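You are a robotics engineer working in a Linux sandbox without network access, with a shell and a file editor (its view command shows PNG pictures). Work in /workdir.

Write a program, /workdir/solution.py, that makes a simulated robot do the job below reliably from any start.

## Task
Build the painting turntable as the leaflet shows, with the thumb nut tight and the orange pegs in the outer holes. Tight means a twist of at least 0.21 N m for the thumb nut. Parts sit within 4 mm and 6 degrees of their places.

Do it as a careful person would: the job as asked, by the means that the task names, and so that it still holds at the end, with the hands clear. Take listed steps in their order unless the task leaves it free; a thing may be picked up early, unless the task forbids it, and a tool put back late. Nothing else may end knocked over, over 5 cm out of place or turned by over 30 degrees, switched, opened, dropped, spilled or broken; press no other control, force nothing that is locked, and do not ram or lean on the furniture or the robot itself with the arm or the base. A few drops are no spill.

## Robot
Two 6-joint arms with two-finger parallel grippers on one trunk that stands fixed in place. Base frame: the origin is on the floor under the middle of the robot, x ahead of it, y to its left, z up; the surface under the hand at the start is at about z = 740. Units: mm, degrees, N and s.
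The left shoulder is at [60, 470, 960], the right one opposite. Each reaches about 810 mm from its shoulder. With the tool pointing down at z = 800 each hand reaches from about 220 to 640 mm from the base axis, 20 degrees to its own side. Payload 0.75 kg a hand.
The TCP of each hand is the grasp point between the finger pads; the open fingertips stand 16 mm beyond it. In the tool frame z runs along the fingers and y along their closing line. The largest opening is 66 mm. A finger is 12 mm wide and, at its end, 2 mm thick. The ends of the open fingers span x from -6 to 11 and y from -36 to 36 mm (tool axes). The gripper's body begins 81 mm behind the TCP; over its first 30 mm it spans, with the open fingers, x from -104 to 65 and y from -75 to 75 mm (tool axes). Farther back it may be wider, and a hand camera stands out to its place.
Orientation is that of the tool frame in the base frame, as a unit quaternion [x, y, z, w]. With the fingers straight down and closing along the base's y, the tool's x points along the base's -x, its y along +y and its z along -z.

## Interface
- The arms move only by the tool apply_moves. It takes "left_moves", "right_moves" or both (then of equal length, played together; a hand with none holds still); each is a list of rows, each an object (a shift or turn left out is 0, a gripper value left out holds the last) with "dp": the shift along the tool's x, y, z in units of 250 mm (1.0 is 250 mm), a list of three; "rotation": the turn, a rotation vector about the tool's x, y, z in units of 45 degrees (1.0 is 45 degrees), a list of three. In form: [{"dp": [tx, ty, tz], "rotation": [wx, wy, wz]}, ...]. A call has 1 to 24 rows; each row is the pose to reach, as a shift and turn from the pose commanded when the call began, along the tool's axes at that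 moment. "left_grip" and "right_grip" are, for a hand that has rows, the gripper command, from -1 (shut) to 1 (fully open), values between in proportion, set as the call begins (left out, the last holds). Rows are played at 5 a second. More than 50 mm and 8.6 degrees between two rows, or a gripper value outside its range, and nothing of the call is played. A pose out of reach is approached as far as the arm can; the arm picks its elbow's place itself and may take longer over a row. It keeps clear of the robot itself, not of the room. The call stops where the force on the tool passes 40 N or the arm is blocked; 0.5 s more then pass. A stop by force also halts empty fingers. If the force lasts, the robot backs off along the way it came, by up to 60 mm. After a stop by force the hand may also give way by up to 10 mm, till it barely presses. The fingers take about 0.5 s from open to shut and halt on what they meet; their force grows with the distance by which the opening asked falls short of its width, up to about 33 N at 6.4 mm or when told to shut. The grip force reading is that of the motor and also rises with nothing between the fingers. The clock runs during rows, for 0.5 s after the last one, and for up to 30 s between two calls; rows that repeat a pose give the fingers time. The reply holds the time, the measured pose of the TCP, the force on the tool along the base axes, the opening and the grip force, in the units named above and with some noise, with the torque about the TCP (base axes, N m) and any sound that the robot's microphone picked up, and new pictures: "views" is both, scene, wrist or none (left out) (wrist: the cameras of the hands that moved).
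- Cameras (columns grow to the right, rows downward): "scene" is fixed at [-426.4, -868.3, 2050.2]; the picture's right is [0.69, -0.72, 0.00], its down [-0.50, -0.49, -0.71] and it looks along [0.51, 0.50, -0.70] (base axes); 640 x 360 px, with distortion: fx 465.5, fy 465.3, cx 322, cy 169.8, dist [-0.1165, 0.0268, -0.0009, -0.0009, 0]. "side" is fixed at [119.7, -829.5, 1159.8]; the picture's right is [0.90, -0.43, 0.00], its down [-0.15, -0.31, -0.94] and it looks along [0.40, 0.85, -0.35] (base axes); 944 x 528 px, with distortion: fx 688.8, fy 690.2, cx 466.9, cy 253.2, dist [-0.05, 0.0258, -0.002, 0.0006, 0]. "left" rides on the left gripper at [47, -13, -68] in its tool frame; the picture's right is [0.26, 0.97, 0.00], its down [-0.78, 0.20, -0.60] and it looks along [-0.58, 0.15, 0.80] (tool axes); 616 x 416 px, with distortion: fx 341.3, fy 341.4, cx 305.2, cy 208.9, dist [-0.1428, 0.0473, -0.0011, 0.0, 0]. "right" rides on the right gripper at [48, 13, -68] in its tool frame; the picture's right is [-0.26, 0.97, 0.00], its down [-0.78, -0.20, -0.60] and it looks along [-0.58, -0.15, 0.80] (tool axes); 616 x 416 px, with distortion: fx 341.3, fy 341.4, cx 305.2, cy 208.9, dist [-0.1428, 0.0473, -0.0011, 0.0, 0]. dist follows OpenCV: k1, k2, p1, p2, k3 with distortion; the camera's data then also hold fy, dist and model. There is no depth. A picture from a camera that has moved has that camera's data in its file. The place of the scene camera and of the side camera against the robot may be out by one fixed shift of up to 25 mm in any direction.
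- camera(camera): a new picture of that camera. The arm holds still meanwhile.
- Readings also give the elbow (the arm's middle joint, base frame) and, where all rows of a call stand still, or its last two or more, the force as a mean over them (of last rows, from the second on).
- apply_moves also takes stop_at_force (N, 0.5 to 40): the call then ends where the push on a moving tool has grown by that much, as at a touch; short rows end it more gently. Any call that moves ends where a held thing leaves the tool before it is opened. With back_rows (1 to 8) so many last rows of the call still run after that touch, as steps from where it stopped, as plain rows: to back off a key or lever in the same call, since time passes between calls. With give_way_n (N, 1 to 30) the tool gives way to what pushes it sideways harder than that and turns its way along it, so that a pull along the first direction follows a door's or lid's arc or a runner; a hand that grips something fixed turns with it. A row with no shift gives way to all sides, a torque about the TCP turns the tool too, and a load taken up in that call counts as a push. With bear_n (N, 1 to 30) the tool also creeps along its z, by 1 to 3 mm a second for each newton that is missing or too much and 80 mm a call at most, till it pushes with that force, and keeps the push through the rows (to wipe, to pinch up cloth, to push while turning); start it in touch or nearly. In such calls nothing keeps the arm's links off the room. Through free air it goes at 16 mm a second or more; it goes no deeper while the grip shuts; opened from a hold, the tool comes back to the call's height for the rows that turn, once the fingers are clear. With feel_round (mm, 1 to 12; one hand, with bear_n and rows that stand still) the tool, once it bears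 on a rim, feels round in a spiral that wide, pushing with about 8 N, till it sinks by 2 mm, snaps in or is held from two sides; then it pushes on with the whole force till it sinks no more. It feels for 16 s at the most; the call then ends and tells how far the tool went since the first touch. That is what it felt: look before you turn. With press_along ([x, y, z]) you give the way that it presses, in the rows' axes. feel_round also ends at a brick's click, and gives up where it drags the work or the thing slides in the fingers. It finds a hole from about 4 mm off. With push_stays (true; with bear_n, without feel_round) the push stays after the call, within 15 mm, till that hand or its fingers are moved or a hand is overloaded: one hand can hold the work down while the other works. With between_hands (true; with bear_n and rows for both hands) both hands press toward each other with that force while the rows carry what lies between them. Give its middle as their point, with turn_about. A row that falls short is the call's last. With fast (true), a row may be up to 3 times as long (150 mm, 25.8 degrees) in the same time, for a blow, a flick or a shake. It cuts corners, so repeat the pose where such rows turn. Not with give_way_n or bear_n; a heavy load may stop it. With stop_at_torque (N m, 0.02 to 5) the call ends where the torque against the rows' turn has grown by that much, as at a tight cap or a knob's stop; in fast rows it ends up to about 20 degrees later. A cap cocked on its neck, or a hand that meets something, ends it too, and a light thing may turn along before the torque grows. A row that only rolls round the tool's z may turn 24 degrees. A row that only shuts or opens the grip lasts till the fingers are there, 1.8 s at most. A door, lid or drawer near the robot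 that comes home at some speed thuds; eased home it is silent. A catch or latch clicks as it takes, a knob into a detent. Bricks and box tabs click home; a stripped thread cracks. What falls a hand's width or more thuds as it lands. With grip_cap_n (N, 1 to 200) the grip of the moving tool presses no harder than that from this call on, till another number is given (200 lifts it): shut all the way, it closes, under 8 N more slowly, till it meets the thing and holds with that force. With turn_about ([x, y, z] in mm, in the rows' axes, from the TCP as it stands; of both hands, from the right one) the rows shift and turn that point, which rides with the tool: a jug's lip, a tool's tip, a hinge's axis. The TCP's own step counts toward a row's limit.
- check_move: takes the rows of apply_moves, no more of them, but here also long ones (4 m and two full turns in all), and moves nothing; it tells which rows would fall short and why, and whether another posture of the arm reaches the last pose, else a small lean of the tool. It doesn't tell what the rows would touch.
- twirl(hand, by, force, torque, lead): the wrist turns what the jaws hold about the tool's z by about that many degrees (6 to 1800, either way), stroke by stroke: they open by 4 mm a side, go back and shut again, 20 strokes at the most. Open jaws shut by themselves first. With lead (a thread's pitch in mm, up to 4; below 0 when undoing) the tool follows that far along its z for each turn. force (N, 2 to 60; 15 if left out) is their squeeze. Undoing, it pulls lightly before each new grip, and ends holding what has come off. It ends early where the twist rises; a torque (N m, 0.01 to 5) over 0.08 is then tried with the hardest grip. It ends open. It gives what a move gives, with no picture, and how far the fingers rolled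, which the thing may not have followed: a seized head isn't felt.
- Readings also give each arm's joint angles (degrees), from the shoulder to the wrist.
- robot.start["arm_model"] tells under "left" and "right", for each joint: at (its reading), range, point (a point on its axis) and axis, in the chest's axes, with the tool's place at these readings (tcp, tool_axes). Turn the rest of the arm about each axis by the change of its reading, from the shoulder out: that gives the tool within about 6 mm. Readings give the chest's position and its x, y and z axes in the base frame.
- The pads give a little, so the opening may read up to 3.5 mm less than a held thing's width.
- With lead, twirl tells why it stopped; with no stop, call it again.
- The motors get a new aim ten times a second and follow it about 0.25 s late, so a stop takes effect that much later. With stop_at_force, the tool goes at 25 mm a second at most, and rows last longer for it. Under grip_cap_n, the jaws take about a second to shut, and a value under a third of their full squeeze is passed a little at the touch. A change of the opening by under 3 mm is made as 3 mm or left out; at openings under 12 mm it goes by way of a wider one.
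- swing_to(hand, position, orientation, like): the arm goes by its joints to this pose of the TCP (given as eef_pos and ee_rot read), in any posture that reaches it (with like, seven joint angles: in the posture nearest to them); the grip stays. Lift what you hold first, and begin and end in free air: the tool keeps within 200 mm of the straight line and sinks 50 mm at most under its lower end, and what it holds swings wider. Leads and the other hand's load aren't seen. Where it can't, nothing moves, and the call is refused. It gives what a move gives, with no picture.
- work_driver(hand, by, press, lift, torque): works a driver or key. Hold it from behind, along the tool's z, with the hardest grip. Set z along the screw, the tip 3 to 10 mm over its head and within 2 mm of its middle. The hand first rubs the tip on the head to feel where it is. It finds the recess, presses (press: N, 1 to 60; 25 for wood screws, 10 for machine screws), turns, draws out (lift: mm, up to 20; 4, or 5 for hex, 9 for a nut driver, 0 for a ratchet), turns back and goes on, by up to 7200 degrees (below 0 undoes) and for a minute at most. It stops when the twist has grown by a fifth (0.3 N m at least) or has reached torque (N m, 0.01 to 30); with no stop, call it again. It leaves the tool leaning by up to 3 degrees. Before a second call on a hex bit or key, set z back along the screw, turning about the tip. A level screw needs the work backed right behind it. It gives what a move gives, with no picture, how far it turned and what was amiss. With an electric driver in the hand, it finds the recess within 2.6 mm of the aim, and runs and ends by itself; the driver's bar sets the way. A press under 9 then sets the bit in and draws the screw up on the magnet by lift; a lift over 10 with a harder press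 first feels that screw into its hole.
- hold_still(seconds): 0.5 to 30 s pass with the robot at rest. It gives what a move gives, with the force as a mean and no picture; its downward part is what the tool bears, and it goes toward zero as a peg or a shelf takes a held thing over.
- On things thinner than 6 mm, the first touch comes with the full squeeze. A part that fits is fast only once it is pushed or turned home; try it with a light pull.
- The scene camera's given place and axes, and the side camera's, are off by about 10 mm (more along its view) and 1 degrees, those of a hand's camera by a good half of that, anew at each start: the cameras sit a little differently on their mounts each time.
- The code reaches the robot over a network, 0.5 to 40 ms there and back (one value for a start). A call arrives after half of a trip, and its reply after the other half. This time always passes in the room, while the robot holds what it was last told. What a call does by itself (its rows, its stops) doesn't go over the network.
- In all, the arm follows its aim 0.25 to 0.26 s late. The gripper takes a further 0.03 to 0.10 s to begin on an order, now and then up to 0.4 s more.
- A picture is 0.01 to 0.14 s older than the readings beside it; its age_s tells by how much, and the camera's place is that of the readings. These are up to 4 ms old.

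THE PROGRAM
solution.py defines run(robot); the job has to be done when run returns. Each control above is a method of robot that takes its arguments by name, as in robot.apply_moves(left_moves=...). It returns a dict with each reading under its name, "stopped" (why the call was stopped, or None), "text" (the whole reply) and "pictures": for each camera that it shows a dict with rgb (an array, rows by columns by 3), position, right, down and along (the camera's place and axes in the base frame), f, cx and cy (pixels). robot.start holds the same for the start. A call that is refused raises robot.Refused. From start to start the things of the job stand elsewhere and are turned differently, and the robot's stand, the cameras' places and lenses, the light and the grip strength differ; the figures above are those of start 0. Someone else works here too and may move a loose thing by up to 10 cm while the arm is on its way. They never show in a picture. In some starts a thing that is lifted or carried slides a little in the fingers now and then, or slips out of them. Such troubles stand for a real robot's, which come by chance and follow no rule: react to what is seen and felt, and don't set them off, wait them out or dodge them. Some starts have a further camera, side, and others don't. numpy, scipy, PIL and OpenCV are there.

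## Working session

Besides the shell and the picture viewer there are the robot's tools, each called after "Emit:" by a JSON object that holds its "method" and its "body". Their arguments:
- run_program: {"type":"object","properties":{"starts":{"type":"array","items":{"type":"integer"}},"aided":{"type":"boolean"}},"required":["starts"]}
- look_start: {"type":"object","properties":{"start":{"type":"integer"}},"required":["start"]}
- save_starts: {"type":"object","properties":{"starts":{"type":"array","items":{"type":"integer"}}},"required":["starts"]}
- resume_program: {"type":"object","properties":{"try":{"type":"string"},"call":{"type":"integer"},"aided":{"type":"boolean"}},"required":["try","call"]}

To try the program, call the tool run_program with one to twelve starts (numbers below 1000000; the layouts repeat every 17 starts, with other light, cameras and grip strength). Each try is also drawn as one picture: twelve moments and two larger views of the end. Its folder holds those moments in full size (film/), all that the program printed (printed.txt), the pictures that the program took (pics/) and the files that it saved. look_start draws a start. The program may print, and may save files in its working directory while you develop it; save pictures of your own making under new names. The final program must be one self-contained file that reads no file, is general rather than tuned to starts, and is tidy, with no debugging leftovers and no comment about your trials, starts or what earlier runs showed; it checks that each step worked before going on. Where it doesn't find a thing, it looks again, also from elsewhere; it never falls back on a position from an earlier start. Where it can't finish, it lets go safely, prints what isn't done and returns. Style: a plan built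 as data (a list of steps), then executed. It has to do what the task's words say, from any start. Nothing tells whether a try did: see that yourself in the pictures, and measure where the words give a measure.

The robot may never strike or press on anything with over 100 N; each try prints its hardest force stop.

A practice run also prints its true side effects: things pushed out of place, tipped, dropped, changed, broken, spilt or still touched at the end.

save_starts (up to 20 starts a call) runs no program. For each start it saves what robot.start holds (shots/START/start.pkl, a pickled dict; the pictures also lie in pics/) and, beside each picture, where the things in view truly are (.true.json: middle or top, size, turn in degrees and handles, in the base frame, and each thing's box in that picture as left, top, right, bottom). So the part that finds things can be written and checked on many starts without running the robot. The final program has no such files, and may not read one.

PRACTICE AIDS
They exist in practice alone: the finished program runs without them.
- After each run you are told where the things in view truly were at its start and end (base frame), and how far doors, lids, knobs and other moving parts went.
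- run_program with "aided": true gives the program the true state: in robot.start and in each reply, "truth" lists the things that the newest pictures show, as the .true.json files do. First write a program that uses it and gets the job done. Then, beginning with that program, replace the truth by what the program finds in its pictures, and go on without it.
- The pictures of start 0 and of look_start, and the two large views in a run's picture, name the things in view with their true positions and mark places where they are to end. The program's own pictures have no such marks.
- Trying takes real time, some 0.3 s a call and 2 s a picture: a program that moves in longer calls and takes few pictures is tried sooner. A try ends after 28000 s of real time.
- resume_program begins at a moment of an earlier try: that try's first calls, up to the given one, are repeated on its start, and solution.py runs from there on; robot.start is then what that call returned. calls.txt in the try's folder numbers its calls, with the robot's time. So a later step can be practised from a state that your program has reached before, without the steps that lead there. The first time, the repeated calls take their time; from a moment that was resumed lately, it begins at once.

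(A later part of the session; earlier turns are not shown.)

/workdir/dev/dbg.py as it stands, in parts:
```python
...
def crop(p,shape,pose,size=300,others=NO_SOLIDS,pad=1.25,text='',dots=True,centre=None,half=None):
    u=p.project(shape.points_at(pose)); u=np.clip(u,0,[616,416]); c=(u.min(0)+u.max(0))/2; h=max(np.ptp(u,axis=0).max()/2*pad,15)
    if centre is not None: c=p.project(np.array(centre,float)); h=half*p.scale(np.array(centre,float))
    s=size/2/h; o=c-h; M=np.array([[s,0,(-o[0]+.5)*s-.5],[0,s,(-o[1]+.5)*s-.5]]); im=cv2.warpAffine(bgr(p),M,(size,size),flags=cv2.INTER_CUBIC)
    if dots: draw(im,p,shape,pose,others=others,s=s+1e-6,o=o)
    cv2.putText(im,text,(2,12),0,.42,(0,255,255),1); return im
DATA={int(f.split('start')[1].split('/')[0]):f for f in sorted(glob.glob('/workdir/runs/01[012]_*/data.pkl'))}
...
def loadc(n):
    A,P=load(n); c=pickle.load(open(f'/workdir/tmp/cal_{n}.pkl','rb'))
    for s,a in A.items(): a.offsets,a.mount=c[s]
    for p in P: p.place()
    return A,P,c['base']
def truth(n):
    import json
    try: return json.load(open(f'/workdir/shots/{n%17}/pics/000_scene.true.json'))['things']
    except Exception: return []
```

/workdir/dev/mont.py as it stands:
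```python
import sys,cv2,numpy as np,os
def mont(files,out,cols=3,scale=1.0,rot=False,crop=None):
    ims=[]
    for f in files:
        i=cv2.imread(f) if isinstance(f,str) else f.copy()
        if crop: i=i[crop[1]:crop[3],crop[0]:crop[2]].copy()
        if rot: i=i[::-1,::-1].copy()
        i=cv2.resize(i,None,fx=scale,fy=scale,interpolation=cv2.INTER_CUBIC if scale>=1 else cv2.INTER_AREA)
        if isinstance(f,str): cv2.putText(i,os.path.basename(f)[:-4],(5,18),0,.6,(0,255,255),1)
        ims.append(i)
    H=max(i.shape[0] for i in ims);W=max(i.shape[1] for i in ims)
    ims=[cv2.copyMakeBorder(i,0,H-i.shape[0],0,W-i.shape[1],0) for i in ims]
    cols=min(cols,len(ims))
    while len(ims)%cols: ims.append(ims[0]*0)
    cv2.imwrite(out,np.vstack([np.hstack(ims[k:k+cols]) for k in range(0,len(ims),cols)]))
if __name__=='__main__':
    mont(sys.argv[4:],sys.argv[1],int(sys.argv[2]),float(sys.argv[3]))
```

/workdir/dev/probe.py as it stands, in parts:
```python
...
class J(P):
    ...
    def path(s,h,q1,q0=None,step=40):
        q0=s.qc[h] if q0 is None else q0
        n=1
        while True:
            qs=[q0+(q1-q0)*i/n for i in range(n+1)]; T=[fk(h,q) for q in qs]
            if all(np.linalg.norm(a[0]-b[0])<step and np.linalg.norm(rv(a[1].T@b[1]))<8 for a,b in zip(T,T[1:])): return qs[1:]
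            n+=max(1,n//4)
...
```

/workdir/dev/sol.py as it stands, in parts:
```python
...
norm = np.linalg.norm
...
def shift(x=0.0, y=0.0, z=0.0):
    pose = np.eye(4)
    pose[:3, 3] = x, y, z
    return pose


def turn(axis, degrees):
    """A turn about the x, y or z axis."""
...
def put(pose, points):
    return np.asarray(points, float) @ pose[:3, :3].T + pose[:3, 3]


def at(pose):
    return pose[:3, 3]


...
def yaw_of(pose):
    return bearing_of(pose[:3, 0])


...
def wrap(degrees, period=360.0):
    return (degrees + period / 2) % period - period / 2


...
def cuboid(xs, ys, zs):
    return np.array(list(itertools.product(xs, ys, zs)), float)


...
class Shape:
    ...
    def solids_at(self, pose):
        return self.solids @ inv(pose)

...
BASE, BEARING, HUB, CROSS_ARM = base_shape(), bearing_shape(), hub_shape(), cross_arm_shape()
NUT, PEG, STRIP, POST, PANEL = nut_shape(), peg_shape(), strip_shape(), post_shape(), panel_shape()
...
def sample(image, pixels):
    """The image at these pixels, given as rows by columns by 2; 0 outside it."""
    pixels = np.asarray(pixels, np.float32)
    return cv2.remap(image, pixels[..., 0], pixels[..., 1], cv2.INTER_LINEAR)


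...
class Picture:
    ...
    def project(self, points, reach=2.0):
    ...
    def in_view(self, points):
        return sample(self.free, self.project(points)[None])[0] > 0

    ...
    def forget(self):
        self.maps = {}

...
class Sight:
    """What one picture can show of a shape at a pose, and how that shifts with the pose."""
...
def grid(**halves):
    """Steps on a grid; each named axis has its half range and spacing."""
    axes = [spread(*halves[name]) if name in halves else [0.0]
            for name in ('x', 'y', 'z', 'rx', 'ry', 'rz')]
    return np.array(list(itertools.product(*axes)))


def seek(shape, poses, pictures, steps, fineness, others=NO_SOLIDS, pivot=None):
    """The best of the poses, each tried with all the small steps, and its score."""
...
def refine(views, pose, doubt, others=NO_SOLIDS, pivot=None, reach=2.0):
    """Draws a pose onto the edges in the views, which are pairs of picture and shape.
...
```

```bash
cd /workdir && cat >> dev/dbg.py <<'EOF'
SH={'ball bearing':BEARING,'turntable hub':HUB,'cross arm':CROSS_ARM,'canvas peg':PEG,'grooved post':POST,'splash panel':PANEL}
def tpose(t):
    h=t['size'][2]
    return shift(*t['centre'])@turn('z',t['yaw'])@turn('x',t['tilt'])@shift(z=-h/2)
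EOF
cat > tmp/t4.py <<'EOF'
import sys; sys.path.insert(0,'/workdir/dev')
from dbg import *
n=21
A,P,B=loadc(n); ims=[]
for t in truth(n)[1:3]:
    s=SH[t['name']]; T=tpose(t)
    for i,p in enumerate(P):
        si=Sight(p,s,T)
        if p.arm.side=='right' and si.weights.sum()>.5*si.whole:
            f=refine([(p,s)],T,[5,5,.01,.01,.01,3],reach=6)
            ims.append(crop(p,s,T,text='%d %s %s %.2f'%(i,p.tag,(at(f.pose)-at(T))[:2].round(1),f.match)))
mont(ims,'tmp/a.png',6,1)
EOF
python3 tmp/t4.py
```

```text
(no output)
```

View /workdir/tmp/a.png

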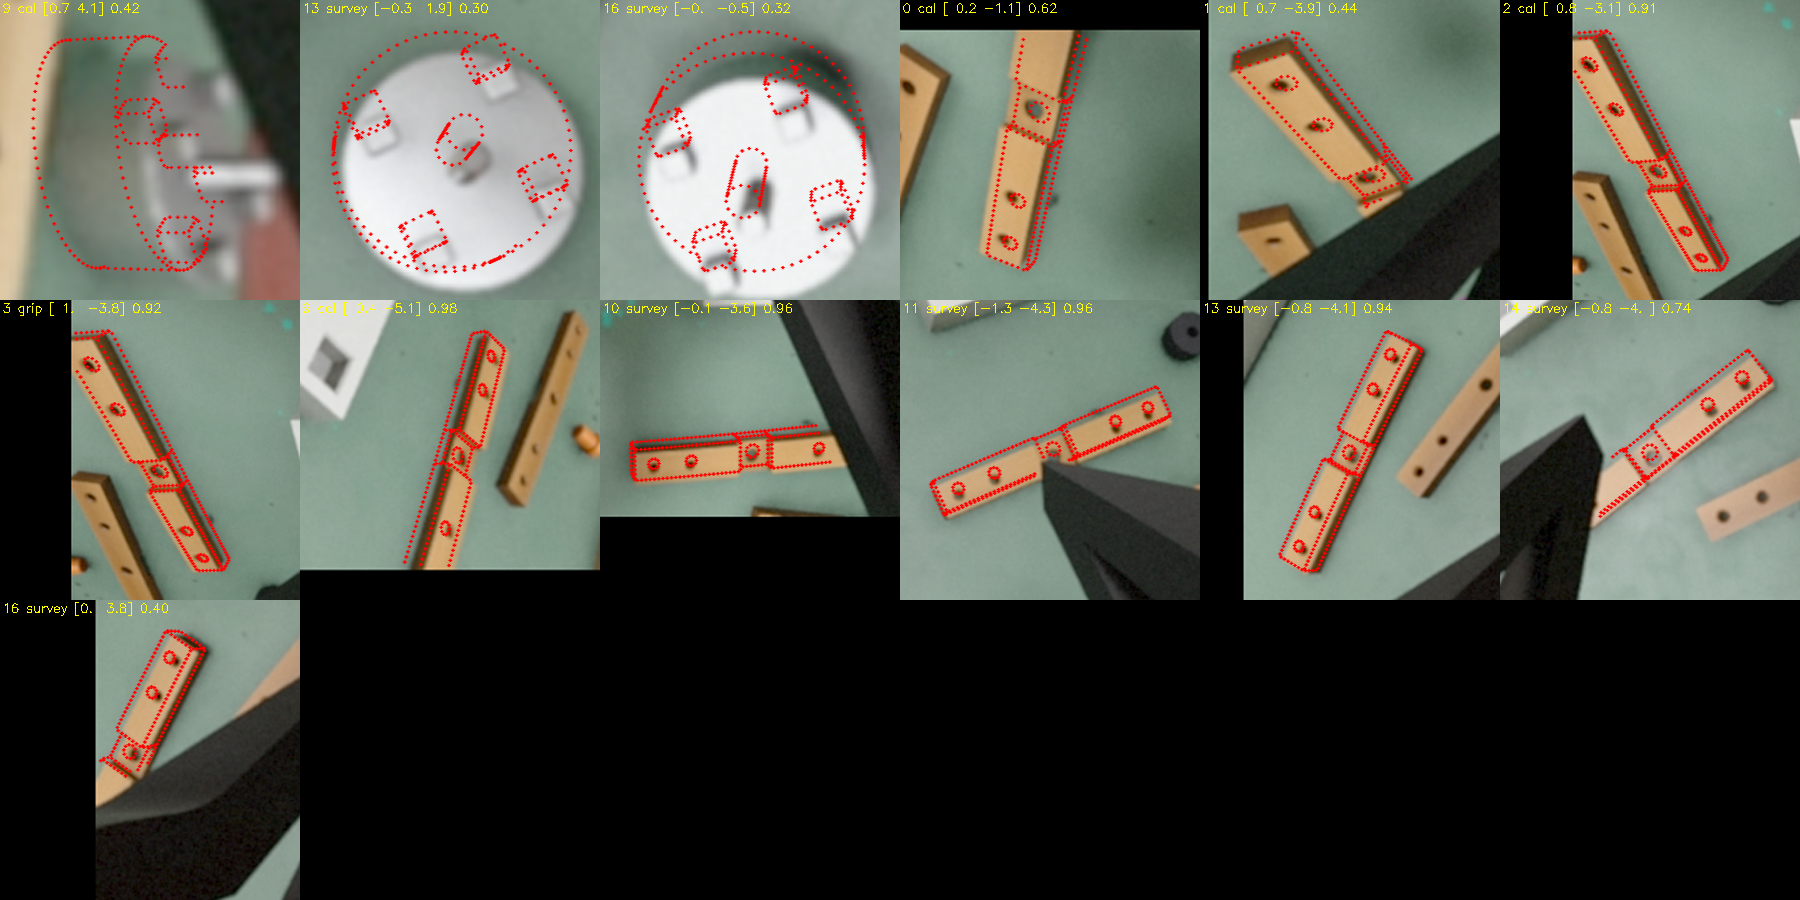

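```bash
cd /workdir && cat > tmp/t5.py <<'EOF'
import sys; sys.path.insert(0,'/workdir/dev')
from dbg import *
out={}
for n in DATA:
    A,P,B=loadc(n); W={}
    for side in A:
        w=[]
        for p in P:
            if p.arm.side==side and p.tag=='cal':
                pts=put(B,cuboid(np.linspace(-80,80,6),np.linspace(-80,80,6),[0])); ok=p.in_view(pts)
                c=sample(p.rgb,p.project(pts[ok])[None])[0].astype(float); w.append(np.median(c,0))
        w=np.array(w); W[side]=w
        tab=[]
        for p in P:
            if p.arm.side==side and p.tag=='survey':
                pts=cuboid(np.linspace(250,700,20),A[side].sign*np.linspace(150,480,20),[740]); ok=p.in_view(pts)
                tab.append(np.median(sample(p.rgb,p.project(pts[ok])[None])[0].astype(float),0))
        tab=np.array(tab)
        ch=lambda w: np.log(w[:,[0,2]]/w[:,[1]])
        print(n,side[0],'white',w[:,1].astype(int),np.median(ch(w),0).round(2),ch(w).std(0).round(2),'table',tab[:,1].astype(int),(np.median(ch(tab),0)-np.median(ch(w),0)).round(2),ch(tab).std(0).round(2))
EOF
python3 tmp/t5.py
```

```text
17 r white [182 197 184 186 166 184 195 162 188] [ 0.02 -0.03] [0. 0.] table [114 107 122 105 103  99 105] [-0.21 -0.16] [0.05 0.02]
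17 l white [170 178 172 162 189 165 158 152 171] [ 0.03 -0.03] [0.   0.01] table [67 68 79 63] [-0.27 -0.16] [0.04 0.02]
18 r white [192 201 176 200 205 195 181 164 206] [ 0.02 -0.09] [0. 0.] table [107 117 135 112 112 104 108] [-0.21 -0.15] [0.04 0.03]
18 l white [180 221 199 232 210 225 211 175 193] [ 0.02 -0.07] [0. 0.] table [ 78 103  97  63] [-0.25 -0.13] [0.03 0.03]
19 r white [186 206 191 198 199 199 202 185 179] [ 0.04 -0.09] [0. 0.] table [ 98 109 116 113 102 118  99] [-0.21 -0.16] [0.03 0.01]
19 l white [171 174 154 190 212 186 189 182 181] [ 0.02 -0.07] [0. 0.] table [67 70 97 65] [-0.28 -0.17] [0.04 0.04]
20 r white [176 182 180 174 190 194 178 148 174] [ 0.05 -0.09] [0. 0.] table [105 116 120  96 116  92  97] [-0.23 -0.15] [0.05 0.02]
20 l white [178 187 181 193 195 187 175 164 178] [ 0.06 -0.1 ] [0. 0.] table [58 66 91 64] [-0.23 -0.19] [0.04 0.04]
21 r white [201 194 191 185 185 191 200 176 192] [ 0.   -0.03] [0. 0.] table [112 109 132 111 117 108 112] [-0.21 -0.14] [0.03 0.02]
21 l white [204 218 200 223 223 210 200 191 213] [-0.01 -0.03] [0. 0.] table [ 84  92 113  83] [-0.25 -0.14] [0.06 0.02]
22 r white [172 187 182 188 170 188 198 161 179] [ 0.03 -0.05] [0. 0.] table [109 104 117 103 106 107 102] [-0.22 -0.15] [0.04 0.02]
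22 l white [200 201 195 204 199 184 183 173 199] [ 0.05 -0.08] [0.01 0.  ] table [74 75 99 72] [-0.22 -0.19] [0.05 0.03]
23 r white [188 195 190 195 191 195 195 157 190] [ 0.02 -0.01] [0.01 0.01] table [104 109 131 117 104 117 107] [-0.21 -0.11] [0.05 0.01]
23 l white [252 237 222 255 255 247 243 239 235] [ 0.03 -0.03] [0.02 0.01] table [102 107 127  75] [-0.25 -0.13] [0.03 0.01]
24 r white [184 178 169 162 182 174 187 167 177] [ 0.   -0.02] [0.01 0.  ] table [105 108 124 105 104  98 121] [-0.22 -0.16] [0.05 0.02]
24 l white [219 181 177 190 202 183 181 160 189] [ 0.02 -0.02] [0. 0.] table [ 65  73 101  65] [-0.25 -0.17] [0.06 0.04]
25 r white [231 223 201 238 244 231 218 213 217] [ 0.05 -0.08] [0.01 0.01] table [133 125 149 127 145 122 136] [-0.19 -0.16] [0.05 0.02]
25 l white [214 217 198 228 243 211 229 192 197] [ 0.1  -0.11] [0.02 0.01] table [ 91  97 111  88] [-0.21 -0.18] [0.05 0.02]
26 r white [199 187 187 208 204 189 214 175 199] [ 0.09 -0.12] [0. 0.] table [118 121 130 108 131 118 109] [-0.2  -0.16] [0.04 0.02]
26 l white [213 226 190 216 200 205 218 178 206] [ 0.06 -0.1 ] [0. 0.] table [ 67  82 108  78] [-0.23 -0.19] [0.03 0.04]
27 r white [195 194 201 225 188 195 189 189 215] [ 0.09 -0.1 ] [0. 0.] table [106 116 127 121 120 124 117] [-0.21 -0.16] [0.05 0.02]
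27 l white [189 203 189 206 215 183 181 172 192] [ 0.06 -0.09] [0. 0.] table [74 92 97 72] [-0.22 -0.15] [0.01 0.03]
28 r white [196 194 180 207 192 213 207 178 190] [ 0.07 -0.12] [0. 0.] table [108 114 137 112 104 118 121] [-0.2  -0.15] [0.05 0.02]
28 l white [181 187 179 210 197 183 195 159 175] [ 0.04 -0.1 ] [0. 0.] table [74 76 84 65] [-0.28 -0.21] [0.03 0.05]
29 r white [173 189 174 187 191 182 204 156 183] [ 0.1  -0.13] [0.01 0.01] table [115 122 125 113 100 112 124] [-0.22 -0.16] [0.04 0.01]
29 l white [174 161 174 166 193 173 191 158 168] [ 0.06 -0.1 ] [0. 0.] table [58 91 84 53] [-0.28 -0.19] [0.03 0.05]
30 r white [161 189 175 168 178 181 182 182 167] [ 0.08 -0.11] [0. 0.] table [110 103 116 103 109  98 103] [-0.2  -0.16] [0.06 0.02]
30 l white [185 183 170 175 190 189 186 173 174] [ 0.04 -0.06] [0. 0.] table [ 74  67 107  67] [-0.23 -0.16] [0.07 0.03]
31 r white [245 255 237 254 255 255 251 236 246] [ 0.01 -0.12] [0.03 0.05] table [145 150 174 146 170 179 156] [-0.12 -0.16] [0.03 0.03]
31 l white [194 188 186 195 213 196 198 191 205] [ 0.14 -0.17] [0.   0.01] table [ 86  79 103  75] [-0.19 -0.18] [0.03 0.04]
32 r white [200 191 189 185 177 189 191 179 184] [ 0.08 -0.14] [0. 0.] table [121 124 118 109 107 111 109] [-0.22 -0.16] [0.06 0.01]
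32 l white [213 201 185 214 215 206 211 192 209] [ 0.08 -0.14] [0.01 0.  ] table [ 80  76 100  76] [-0.26 -0.18] [0.02 0.05]
33 r white [193 206 193 205 207 196 222 195 199] [-0.01 -0.01] [0. 0.] table [124 135 148 114 122 122 122] [-0.21 -0.12] [0.05 0.02]
33 l white [184 206 181 194 201 211 200 192 202] [ 0.02 -0.02] [0. 0.] table [77 83 99 78] [-0.25 -0.16] [0.04 0.02]
34 r white [169 194 174 181 184 186 185 175 184] [ 0.06 -0.11] [0. 0.] table [105 116 121 104 105 102 114] [-0.2  -0.19] [0.05 0.03]
34 l white [196 175 164 180 195 182 190 164 190] [ 0.08 -0.12] [0.   0.01] table [67 71 84 68] [-0.25 -0.22] [0.03 0.03]
35 r white [211 204 200 208 222 210 233 189 211] [ 0.04 -0.06] [0. 0.] table [119 127 154 120 135 118 121] [-0.21 -0.15] [0.05 0.01]
35 l white [189 219 203 214 218 205 202 197 196] [ 0.06 -0.03] [0. 0.] table [ 80 106 110  57] [-0.22 -0.12] [0.05 0.  ]
36 r white [183 198 192 204 208 200 180 175 187] [ 0.01 -0.05] [0. 0.] table [106 113 133 112 115 113 113] [-0.21 -0.15] [0.01 0.01]
36 l white [223 202 209 205 202 217 211 191 203] [ 0.06 -0.08] [0. 0.] table [ 87  80 113  80] [-0.25 -0.15] [0.03 0.03]
40 r white [190 199 191 192 205 198 192 169 194] [ 0.06 -0.07] [0. 0.] table [114 116 131 125 115 109 118] [-0.2  -0.14] [0.04 0.02]
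40 l white [226 224 197 238 214 225 227 210 222] [ 0.05 -0.05] [0. 0.] table [ 87 100 108  73] [-0.24 -0.13] [0.05 0.02]
41 r white [186 200 180 195 184 186 193 179 196] [ 0.06 -0.08] [0. 0.] table [119 117 128 116 111 111 106] [-0.22 -0.16] [0.05 0.02]
41 l white [211 201 187 200 217 201 183 184 191] [ 0.08 -0.08] [0. 0.] table [ 72  83 103  72] [-0.22 -0.18] [0.04 0.04]
```

```bash
cd /workdir && cat > tmp/t6.py <<'EOF'
import sys; sys.path.insert(0,'/workdir/dev')
from dbg import *
D={}; POSES={}
for n in (20,21,22,26,29,30):
    A,P,B=loadc(n); W={}
    for side in A:
        w=[]
        for p in P:
            if p.arm.side==side and p.tag=='cal':
                pts=put(B,cuboid(np.linspace(-80,80,6),np.linspace(-80,80,6),[0])); ok=p.in_view(pts)
                w.append(np.median(sample(p.rgb,p.project(pts[ok])[None])[0].astype(float),0))
        W[side]=np.median(w,0)
    TT=[(t,SH[t['name']],tpose(t)) for t in truth(n)]
    for t,s,T in TT:
        side='left' if s in(POST,PANEL) else 'right'
        L=[p for p in P if p.arm.side==side and p.tag!='grip']
        others=np.vstack([BASE.solids_at(B)]+[s2.solids_at(T2) for t2,s2,T2 in TT if t2 is not t and norm(at(T2)-at(T))<150])
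        T,sc=seek(s,[T],L,grid(x=(7,1),y=(7,1)),1,others)
        f=refine([(p,s) for p in L],T,[3,3,3,.01,.01,3],others,reach=1.5)
        print(n,t['name'].ljust(14),(at(f.pose)-at(tpose(t))).round(1),'%.1f'%wrap(yaw_of(f.pose)-yaw_of(T)),'sc%.2f m%.2f s%.2f'%(sc,f.match,f.seen),t['centre'],t['tilt'])
        POSES.setdefault(n,[]).append((t['name'],f.pose))
        for p in L:
            si=Sight(p,s,f.pose,others)
            if len(si.spots):
                c=sample(p.rgb,p.project(put(f.pose,si.spots))[None])[0].astype(float)/W[side]
                D.setdefault(t['name']+(' down' if t['tilt']>170 else ''),[]).append(c)
    for p in P:
        p.forget()
        if p.tag=='survey':
            pts=cuboid(np.linspace(250,700,30),p.arm.sign*np.linspace(150,480,30),[740]); ok=p.in_view(pts)
            D.setdefault('table '+p.arm.side,[]).append(sample(p.rgb,p.project(pts[ok])[None])[0].astype(float)/W[p.arm.side])
pickle.dump((D,POSES),open('tmp/col.pkl','wb'))
for k,v in D.items():
    c=np.vstack(v)+.02; q=[3,15,50,85,97]
    print(k.ljust(16),len(c),'r/g',np.percentile(np.log(c[:,0]/c[:,1]),q),'b/g',np.percentile(np.log(c[:,2]/c[:,1]),q),'max',np.percentile(c.max(1),q))
EOF
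python3 tmp/t6.py
```

```text
20 ball bearing   [-8.3 -4.8  0.9] 0.0 sc0.77 m0.87 s1.00 [384.0, -469.0, 744.0] 0
20 turntable hub  [-4.3 -5.9  3.3] 0.1 sc0.35 m0.73 s1.00 [537.0, -248.0, 764.0] 0
20 cross arm      [-6.1 -6.8 -0.5] -0.1 sc0.59 m0.81 s1.00 [554.0, -316.0, 746.0] 0
20 cross arm      [-5.7 -6.7 -0.6] -0.6 sc0.69 m0.83 s1.00 [610.0, -369.0, 746.0] 180
20 canvas peg     [-5.7 -6.   0.9] -0.0 sc0.74 m0.85 s1.00 [425.0, -310.0, 756.0] 0
20 grooved post   [ 4.3 -3.  -1.2] -0.4 sc0.54 m0.88 s1.00 [368.0, 333.0, 788.0] 0
20 splash panel   [ 3.9 -5.4 -0.9] -0.9 sc0.68 m0.87 s1.00 [507.0, 270.0, 788.0] 0
20 canvas peg     [-7.6 -6.6 -1.4] 0.0 sc0.57 m0.78 s1.00 [548.0, -425.0, 763.0] 0
20 grooved post   [ 5.3 -7.1 -1.7] 0.0 sc0.53 m0.83 s1.00 [584.0, 369.0, 788.0] 0
20 splash panel   [ 2.4 -5.9 -0.9] -0.4 sc0.65 m0.75 s0.80 [517.0, 235.0, 788.0] 0
20 canvas peg     [-7.5 -7.7  0.7] -0.0 sc0.56 m0.78 s1.00 [593.0, -426.0, 763.0] 0
20 grooved post   [ 3.2 -9.5 -1.8] -0.8 sc0.29 m0.84 s1.00 [721.0, 258.0, 788.0] 0
20 splash panel   [ 3.2 -7.  -0.1] -0.8 sc0.68 m0.69 s0.88 [526.0, 201.0, 788.0] 0
20 canvas peg     [-4.1 -7.3  0.5] -0.0 sc0.60 m0.77 s1.00 [558.0, -186.0, 756.0] 0
20 grooved post   [ 2.  -2.5 -0.9] 2.0 sc0.30 m0.51 s1.00 [785.0, 309.0, 788.0] 0
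20 splash panel   [ 1.9 -6.8  0.1] -0.7 sc0.67 m0.73 s1.00 [536.0, 166.0, 788.0] 0
21 ball bearing   [ 0.8 -1.6 -0.6] -0.0 sc0.78 m0.88 s1.00 [288.0, -122.0, 744.0] 0
21 turntable hub  [-4.  -4.8  3.1] -0.8 sc0.39 m0.77 s1.00 [613.0, -492.0, 764.0] 0
21 cross arm      [ 0.2 -3.8 -0.5] -0.3 sc0.70 m0.86 s1.00 [485.0, -211.0, 746.0] 0
21 cross arm      [-0.4 -4.2 -0.5] -0.4 sc0.69 m0.87 s1.00 [571.0, -277.0, 746.0] 180
21 canvas peg     [-2.5 -3.3 -0.2] -0.0 sc0.71 m0.80 s1.00 [431.0, -376.0, 756.0] 0
21 grooved post   [ 4.4 -2.4 -1.9] 0.4 sc0.53 m0.89 s1.00 [473.0, 398.0, 788.0] 0
21 splash panel   [ 3.5 -3.5 -1.6] -0.1 sc0.73 m0.96 s1.00 [490.0, 286.0, 788.0] 0
21 canvas peg     [-0.2 -4.1 -0.6] -2.7 sc0.24 m0.58 s1.00 [571.0, -336.0, 749.0] 99
21 grooved post   [ 3.4 -3.4 -1.3] 0.2 sc0.43 m0.79 s1.00 [447.0, 337.0, 788.0] 0
21 splash panel   [ 3.3 -3.6 -1.8] -0.3 sc0.73 m0.79 s0.97 [490.0, 250.0, 788.0] 0
21 canvas peg     [-0.4 -6.  -0.1] -0.0 sc0.66 m0.77 s1.00 [700.0, -221.0, 756.0] 0
21 grooved post   [ 2.8 -4.7 -0.6] 0.2 sc0.54 m0.89 s1.00 [701.0, 337.0, 788.0] 0
21 splash panel   [ 1.6 -3.6 -1.7] -0.3 sc0.72 m0.75 s0.77 [491.0, 214.0, 788.0] 0
21 canvas peg     [-1.6 -6.6 -0.3] -0.0 sc0.62 m0.75 s1.00 [755.0, -328.0, 756.0] 0
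21 grooved post   [ 4.5 -3.2  1. ] 0.2 sc0.54 m0.81 s1.00 [545.0, 433.0, 788.0] 0
21 splash panel   [ 1.9 -4.5 -0.5] -0.2 sc0.66 m0.81 s0.80 [491.0, 178.0, 788.0] 0
22 ball bearing   [-1.1 -1.1 -0.4] 0.0 sc0.77 m0.68 s1.00 [398.0, 79.0, 744.0] 0
22 turntable hub  [-2.5 -1.9  1.9] 0.4 sc0.48 m0.71 s1.00 [290.0, -99.0, 764.0] 0
22 cross arm      [-1.8  0.1  1.3] -0.1 sc0.60 m0.64 s1.00 [452.0, -211.0, 746.0] 0
22 cross arm      [-3.3 -2.9 -2.6] -0.0 sc0.61 m0.77 s1.00 [682.0, -297.0, 746.0] 180
22 canvas peg     [-5.1 -2.2 -0.9] 0.0 sc0.69 m0.63 s1.00 [411.0, -319.0, 756.0] 0
22 grooved post   [-1.1 -2.6  2.2] -0.7 sc0.47 m0.81 s1.00 [458.0, 407.0, 788.0] 0
22 splash panel   [-0.3 -1.9  1.3] -0.4 sc0.69 m0.85 s0.95 [471.0, 308.0, 788.0] 0
22 canvas peg     [-3.3 -0.1 -0. ] -0.0 sc0.68 m0.60 s1.00 [418.0, -372.0, 756.0] 0
22 grooved post   [-1.  -1.3 -2.9] 0.0 sc0.45 m0.68 s1.00 [624.0, 318.0, 788.0] 0
22 splash panel   [ 0.1 -2.4  0.7] -0.3 sc0.69 m0.74 s1.00 [478.0, 273.0, 788.0] 0
22 canvas peg     [-0.4 -0.8  0.3] 0.0 sc0.62 m0.62 s1.00 [549.0, -140.0, 756.0] 0
22 grooved post   [-0.9 -1.8  2.9] -0.1 sc0.48 m0.77 s1.00 [659.0, 256.0, 788.0] 0
22 splash panel   [ 0.2 -1.4  0.9] -0.5 sc0.70 m0.77 s0.89 [485.0, 237.0, 788.0] 0
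22 canvas peg     [-2.6 -0.3  1. ] -0.0 sc0.61 m0.63 s1.00 [637.0, -160.0, 756.0] 0
22 grooved post   [-1.3 -2.4  0.7] -1.0 sc0.53 m0.87 s1.00 [654.0, 420.0, 788.0] 0
22 splash panel   [-0.6 -2.5  0.5] -0.1 sc0.70 m0.61 s0.81 [491.0, 202.0, 788.0] 0
26 ball bearing   [-3.  -1.1  0.4] 0.0 sc0.77 m0.92 s1.00 [311.0, -164.0, 744.0] 0
26 turntable hub  [-3.5 -1.3  3.2] -0.7 sc0.42 m0.76 s1.00 [333.0, -82.0, 764.0] 0
26 cross arm      [-2.7 -1.7 -1.6] 0.0 sc0.67 m0.88 s1.00 [614.0, -210.0, 746.0] 0
26 cross arm      [-2.6 -1.3 -2. ] 0.2 sc0.65 m0.90 s1.00 [543.0, -306.0, 746.0] 180
26 canvas peg     [-3.2 -2.2 -0.8] 0.0 sc0.73 m0.83 s1.00 [381.0, -346.0, 756.0] 0
26 grooved post   [-2.2  1.  -2.3] -0.1 sc0.47 m0.94 s1.00 [422.0, 382.0, 788.0] 0
26 splash panel   [-2.6  0.1 -2. ] 0.3 sc0.72 m0.94 s1.00 [468.0, 285.0, 788.0] 0
26 canvas peg     [-1.5 -5.1 -1.6] -2.9 sc0.18 m0.41 s1.00 [529.0, -364.0, 749.0] 99
26 grooved post   [-3.  -0.1 -2.2] -0.0 sc0.42 m0.77 s1.00 [617.0, 316.0, 788.0] 0
26 splash panel   [-2.   0.1 -1.9] 0.3 sc0.70 m0.85 s0.93 [469.0, 249.0, 788.0] 0
26 canvas peg     [ 0.1 -1.7 -2. ] 6.1 sc0.26 m0.62 s1.00 [637.0, -382.0, 749.0] 99
26 grooved post   [-2.6  0.1 -2.4] 1.1 sc0.60 m0.93 s1.00 [700.0, 269.0, 788.0] 0
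26 splash panel   [-2.7 -0.1 -2.3] 0.3 sc0.69 m0.82 s0.90 [471.0, 213.0, 788.0] 0
26 canvas peg     [-3.3 -0.8 -1.5] -0.0 sc0.65 m0.81 s1.00 [736.0, -231.0, 756.0] 0
26 grooved post   [-2.6 -0.3 -2.1] -0.0 sc0.54 m0.91 s1.00 [672.0, 425.0, 788.0] 0
26 splash panel   [-1.9 -0.2 -2. ] 0.3 sc0.66 m0.81 s0.90 [472.0, 177.0, 788.0] 0
29 ball bearing   [4.5 2.7 1. ] -0.0 sc0.75 m0.86 s1.00 [573.0, -480.0, 744.0] 0
29 turntable hub  [4.3 3.3 4.2] 0.0 sc0.38 m0.80 s1.00 [381.0, -58.0, 764.0] 0
29 cross arm      [3.4 2.3 0.2] 0.6 sc0.69 m0.92 s0.93 [410.0, -261.0, 746.0] 0
29 cross arm      [4.8 3.2 0.2] -0.2 sc0.72 m0.92 s1.00 [607.0, -292.0, 746.0] 180
29 canvas peg     [4.1 2.6 2.2] 0.0 sc0.71 m0.78 s1.00 [298.0, -71.0, 756.0] 0
29 grooved post   [ 2.6  4.3 -2. ] 3.0 sc0.49 m0.83 s1.00 [398.0, 323.0, 788.0] 0
29 splash panel   [ 2.2  4.  -1.1] -0.1 sc0.68 m0.87 s0.95 [584.0, 297.0, 788.0] 0
29 canvas peg     [3.3 3.4 2.1] -0.0 sc0.65 m0.88 s1.00 [461.0, -412.0, 763.0] 0
29 grooved post   [ 4.1  4.4 -3. ] 0.2 sc0.49 m0.67 s1.00 [498.0, 406.0, 788.0] 0
29 splash panel   [ 2.6  4.2 -1.5] -0.1 sc0.69 m0.89 s0.60 [574.0, 262.0, 788.0] 0
29 canvas peg     [3.8 2.9 1.7] -0.0 sc0.58 m0.76 s1.00 [506.0, -410.0, 763.0] 0
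29 grooved post   [ 2.7  3.6 -0.9] 0.3 sc0.47 m0.85 s1.00 [727.0, 326.0, 788.0] 0
29 splash panel   [ 2.3  4.2 -1.4] -0.2 sc0.68 m0.81 s0.69 [565.0, 227.0, 788.0] 0
29 canvas peg     [4.4 2.8 1.4] 0.0 sc0.59 m0.77 s1.00 [660.0, -444.0, 756.0] 0
29 grooved post   [ 2.7  3.5 -1.7] 0.2 sc0.37 m0.74 s1.00 [728.0, 381.0, 788.0] 0
29 splash panel   [3.4 2.3 0.2] -0.3 sc0.64 m0.80 s1.00 [555.0, 193.0, 788.0] 0
30 ball bearing   [1.8 2.3 0.1] -0.0 sc0.75 m0.72 s1.00 [632.0, -272.0, 744.0] 0
30 turntable hub  [1.8 0.5 3.4] 1.4 sc0.42 m0.79 s1.00 [331.0, -176.0, 764.0] 0
30 cross arm      [ 1.4  1.3 -0.3] -0.0 sc0.71 m0.88 s1.00 [501.0, -176.0, 746.0] 0
30 cross arm      [1.8 1.7 0.7] -0.2 sc0.68 m0.90 s0.94 [571.0, -327.0, 746.0] 180
30 canvas peg     [2.  1.5 0.8] 0.0 sc0.75 m0.86 s1.00 [423.0, -450.0, 756.0] 0
30 grooved post   [-1.9  0.5  1.4] 0.1 sc0.54 m0.72 s0.94 [516.0, 436.0, 788.0] 0
30 splash panel   [-0.1  0.1  1.9] 0.8 sc0.68 m0.78 s1.00 [468.0, 296.0, 788.0] 0
30 canvas peg     [2.  1.3 1. ] -0.0 sc0.59 m0.87 s1.00 [540.0, -415.0, 763.0] 0
30 grooved post   [-1.1  0.7 -0.6] -2.8 sc0.49 m0.77 s1.00 [598.0, 272.0, 788.0] 0
30 splash panel   [0.3 0.3 1.8] 0.7 sc0.69 m0.78 s0.95 [463.0, 260.0, 788.0] 0
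30 canvas peg     [1.1 2.3 0.8] 0.0 sc0.69 m0.80 s1.00 [627.0, -155.0, 756.0] 0
30 grooved post   [-1.8  0.5  0.6] -1.7 sc0.54 m0.83 s1.00 [553.0, 362.0, 788.0] 0
30 splash panel   [1.5 0.5 0.9] 0.6 sc0.70 m0.83 s0.95 [457.0, 224.0, 788.0] 0
30 canvas peg     [ 4.3 -7.4 -1.1] 1.4 sc0.18 m0.48 s1.00 [643.0, -348.0, 749.0] 99
30 grooved post   [-0.3  1.9  3.5] -0.0 sc0.54 m0.89 s1.00 [793.0, 334.0, 788.0] 0
30 splash panel   [-0.2  0.5  0.8] 0.7 sc0.68 m0.81 s1.00 [452.0, 189.0, 788.0] 0
ball bearing     593 r/g [0.32 0.77 1.15 1.41 1.57] b/g [-0.28 -0.23 -0.14 -0.04  0.02] max [0.52 0.69 0.85 0.94 1.02]
turntable hub    743 r/g [-0.09 -0.05 -0.02  0.01  0.03] b/g [-0.04  0.01  0.04  0.07  0.12] max [0.48 0.65 1.09 1.46 1.58]
cross arm        907 r/g [0.24 0.3  0.35 0.38 0.41] b/g [-0.85 -0.75 -0.6  -0.39 -0.26] max [0.69 0.84 0.94 1.02 1.09]
cross arm down   691 r/g [0.28 0.31 0.4  0.45 0.49] b/g [-0.93 -0.8  -0.63 -0.32 -0.25] max [0.58 0.68 0.77 0.85 0.92]
canvas peg       2691 r/g [-0.13  0.34  0.63  0.9   1.14] b/g [-2.19 -1.56 -0.87 -0.42 -0.2 ] max [0.27 0.43 0.68 1.   1.2 ]
grooved post     546 r/g [-0.04 -0.03 -0.02  0.01  0.13] b/g [-0.2  -0.    0.03  0.04  0.05] max [0.19 0.46 0.72 0.89 1.13]
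splash panel     2445 r/g [-1.11 -0.81 -0.37  0.15  0.28] b/g [-0.26 -0.06  0.33  0.57  0.78] max [0.08 0.13 0.27 0.48 0.74]
table right      17155 r/g [-0.31 -0.26 -0.21 -0.09  0.38] b/g [-0.62 -0.23 -0.14 -0.09 -0.07] max [0.32 0.5  0.64 0.78 1.01]
table left       11990 r/g [-0.63 -0.35 -0.23 -0.13  0.23] b/g [-0.39 -0.29 -0.15 -0.02  0.54] max [0.07 0.16 0.44 0.63 0.74]
```

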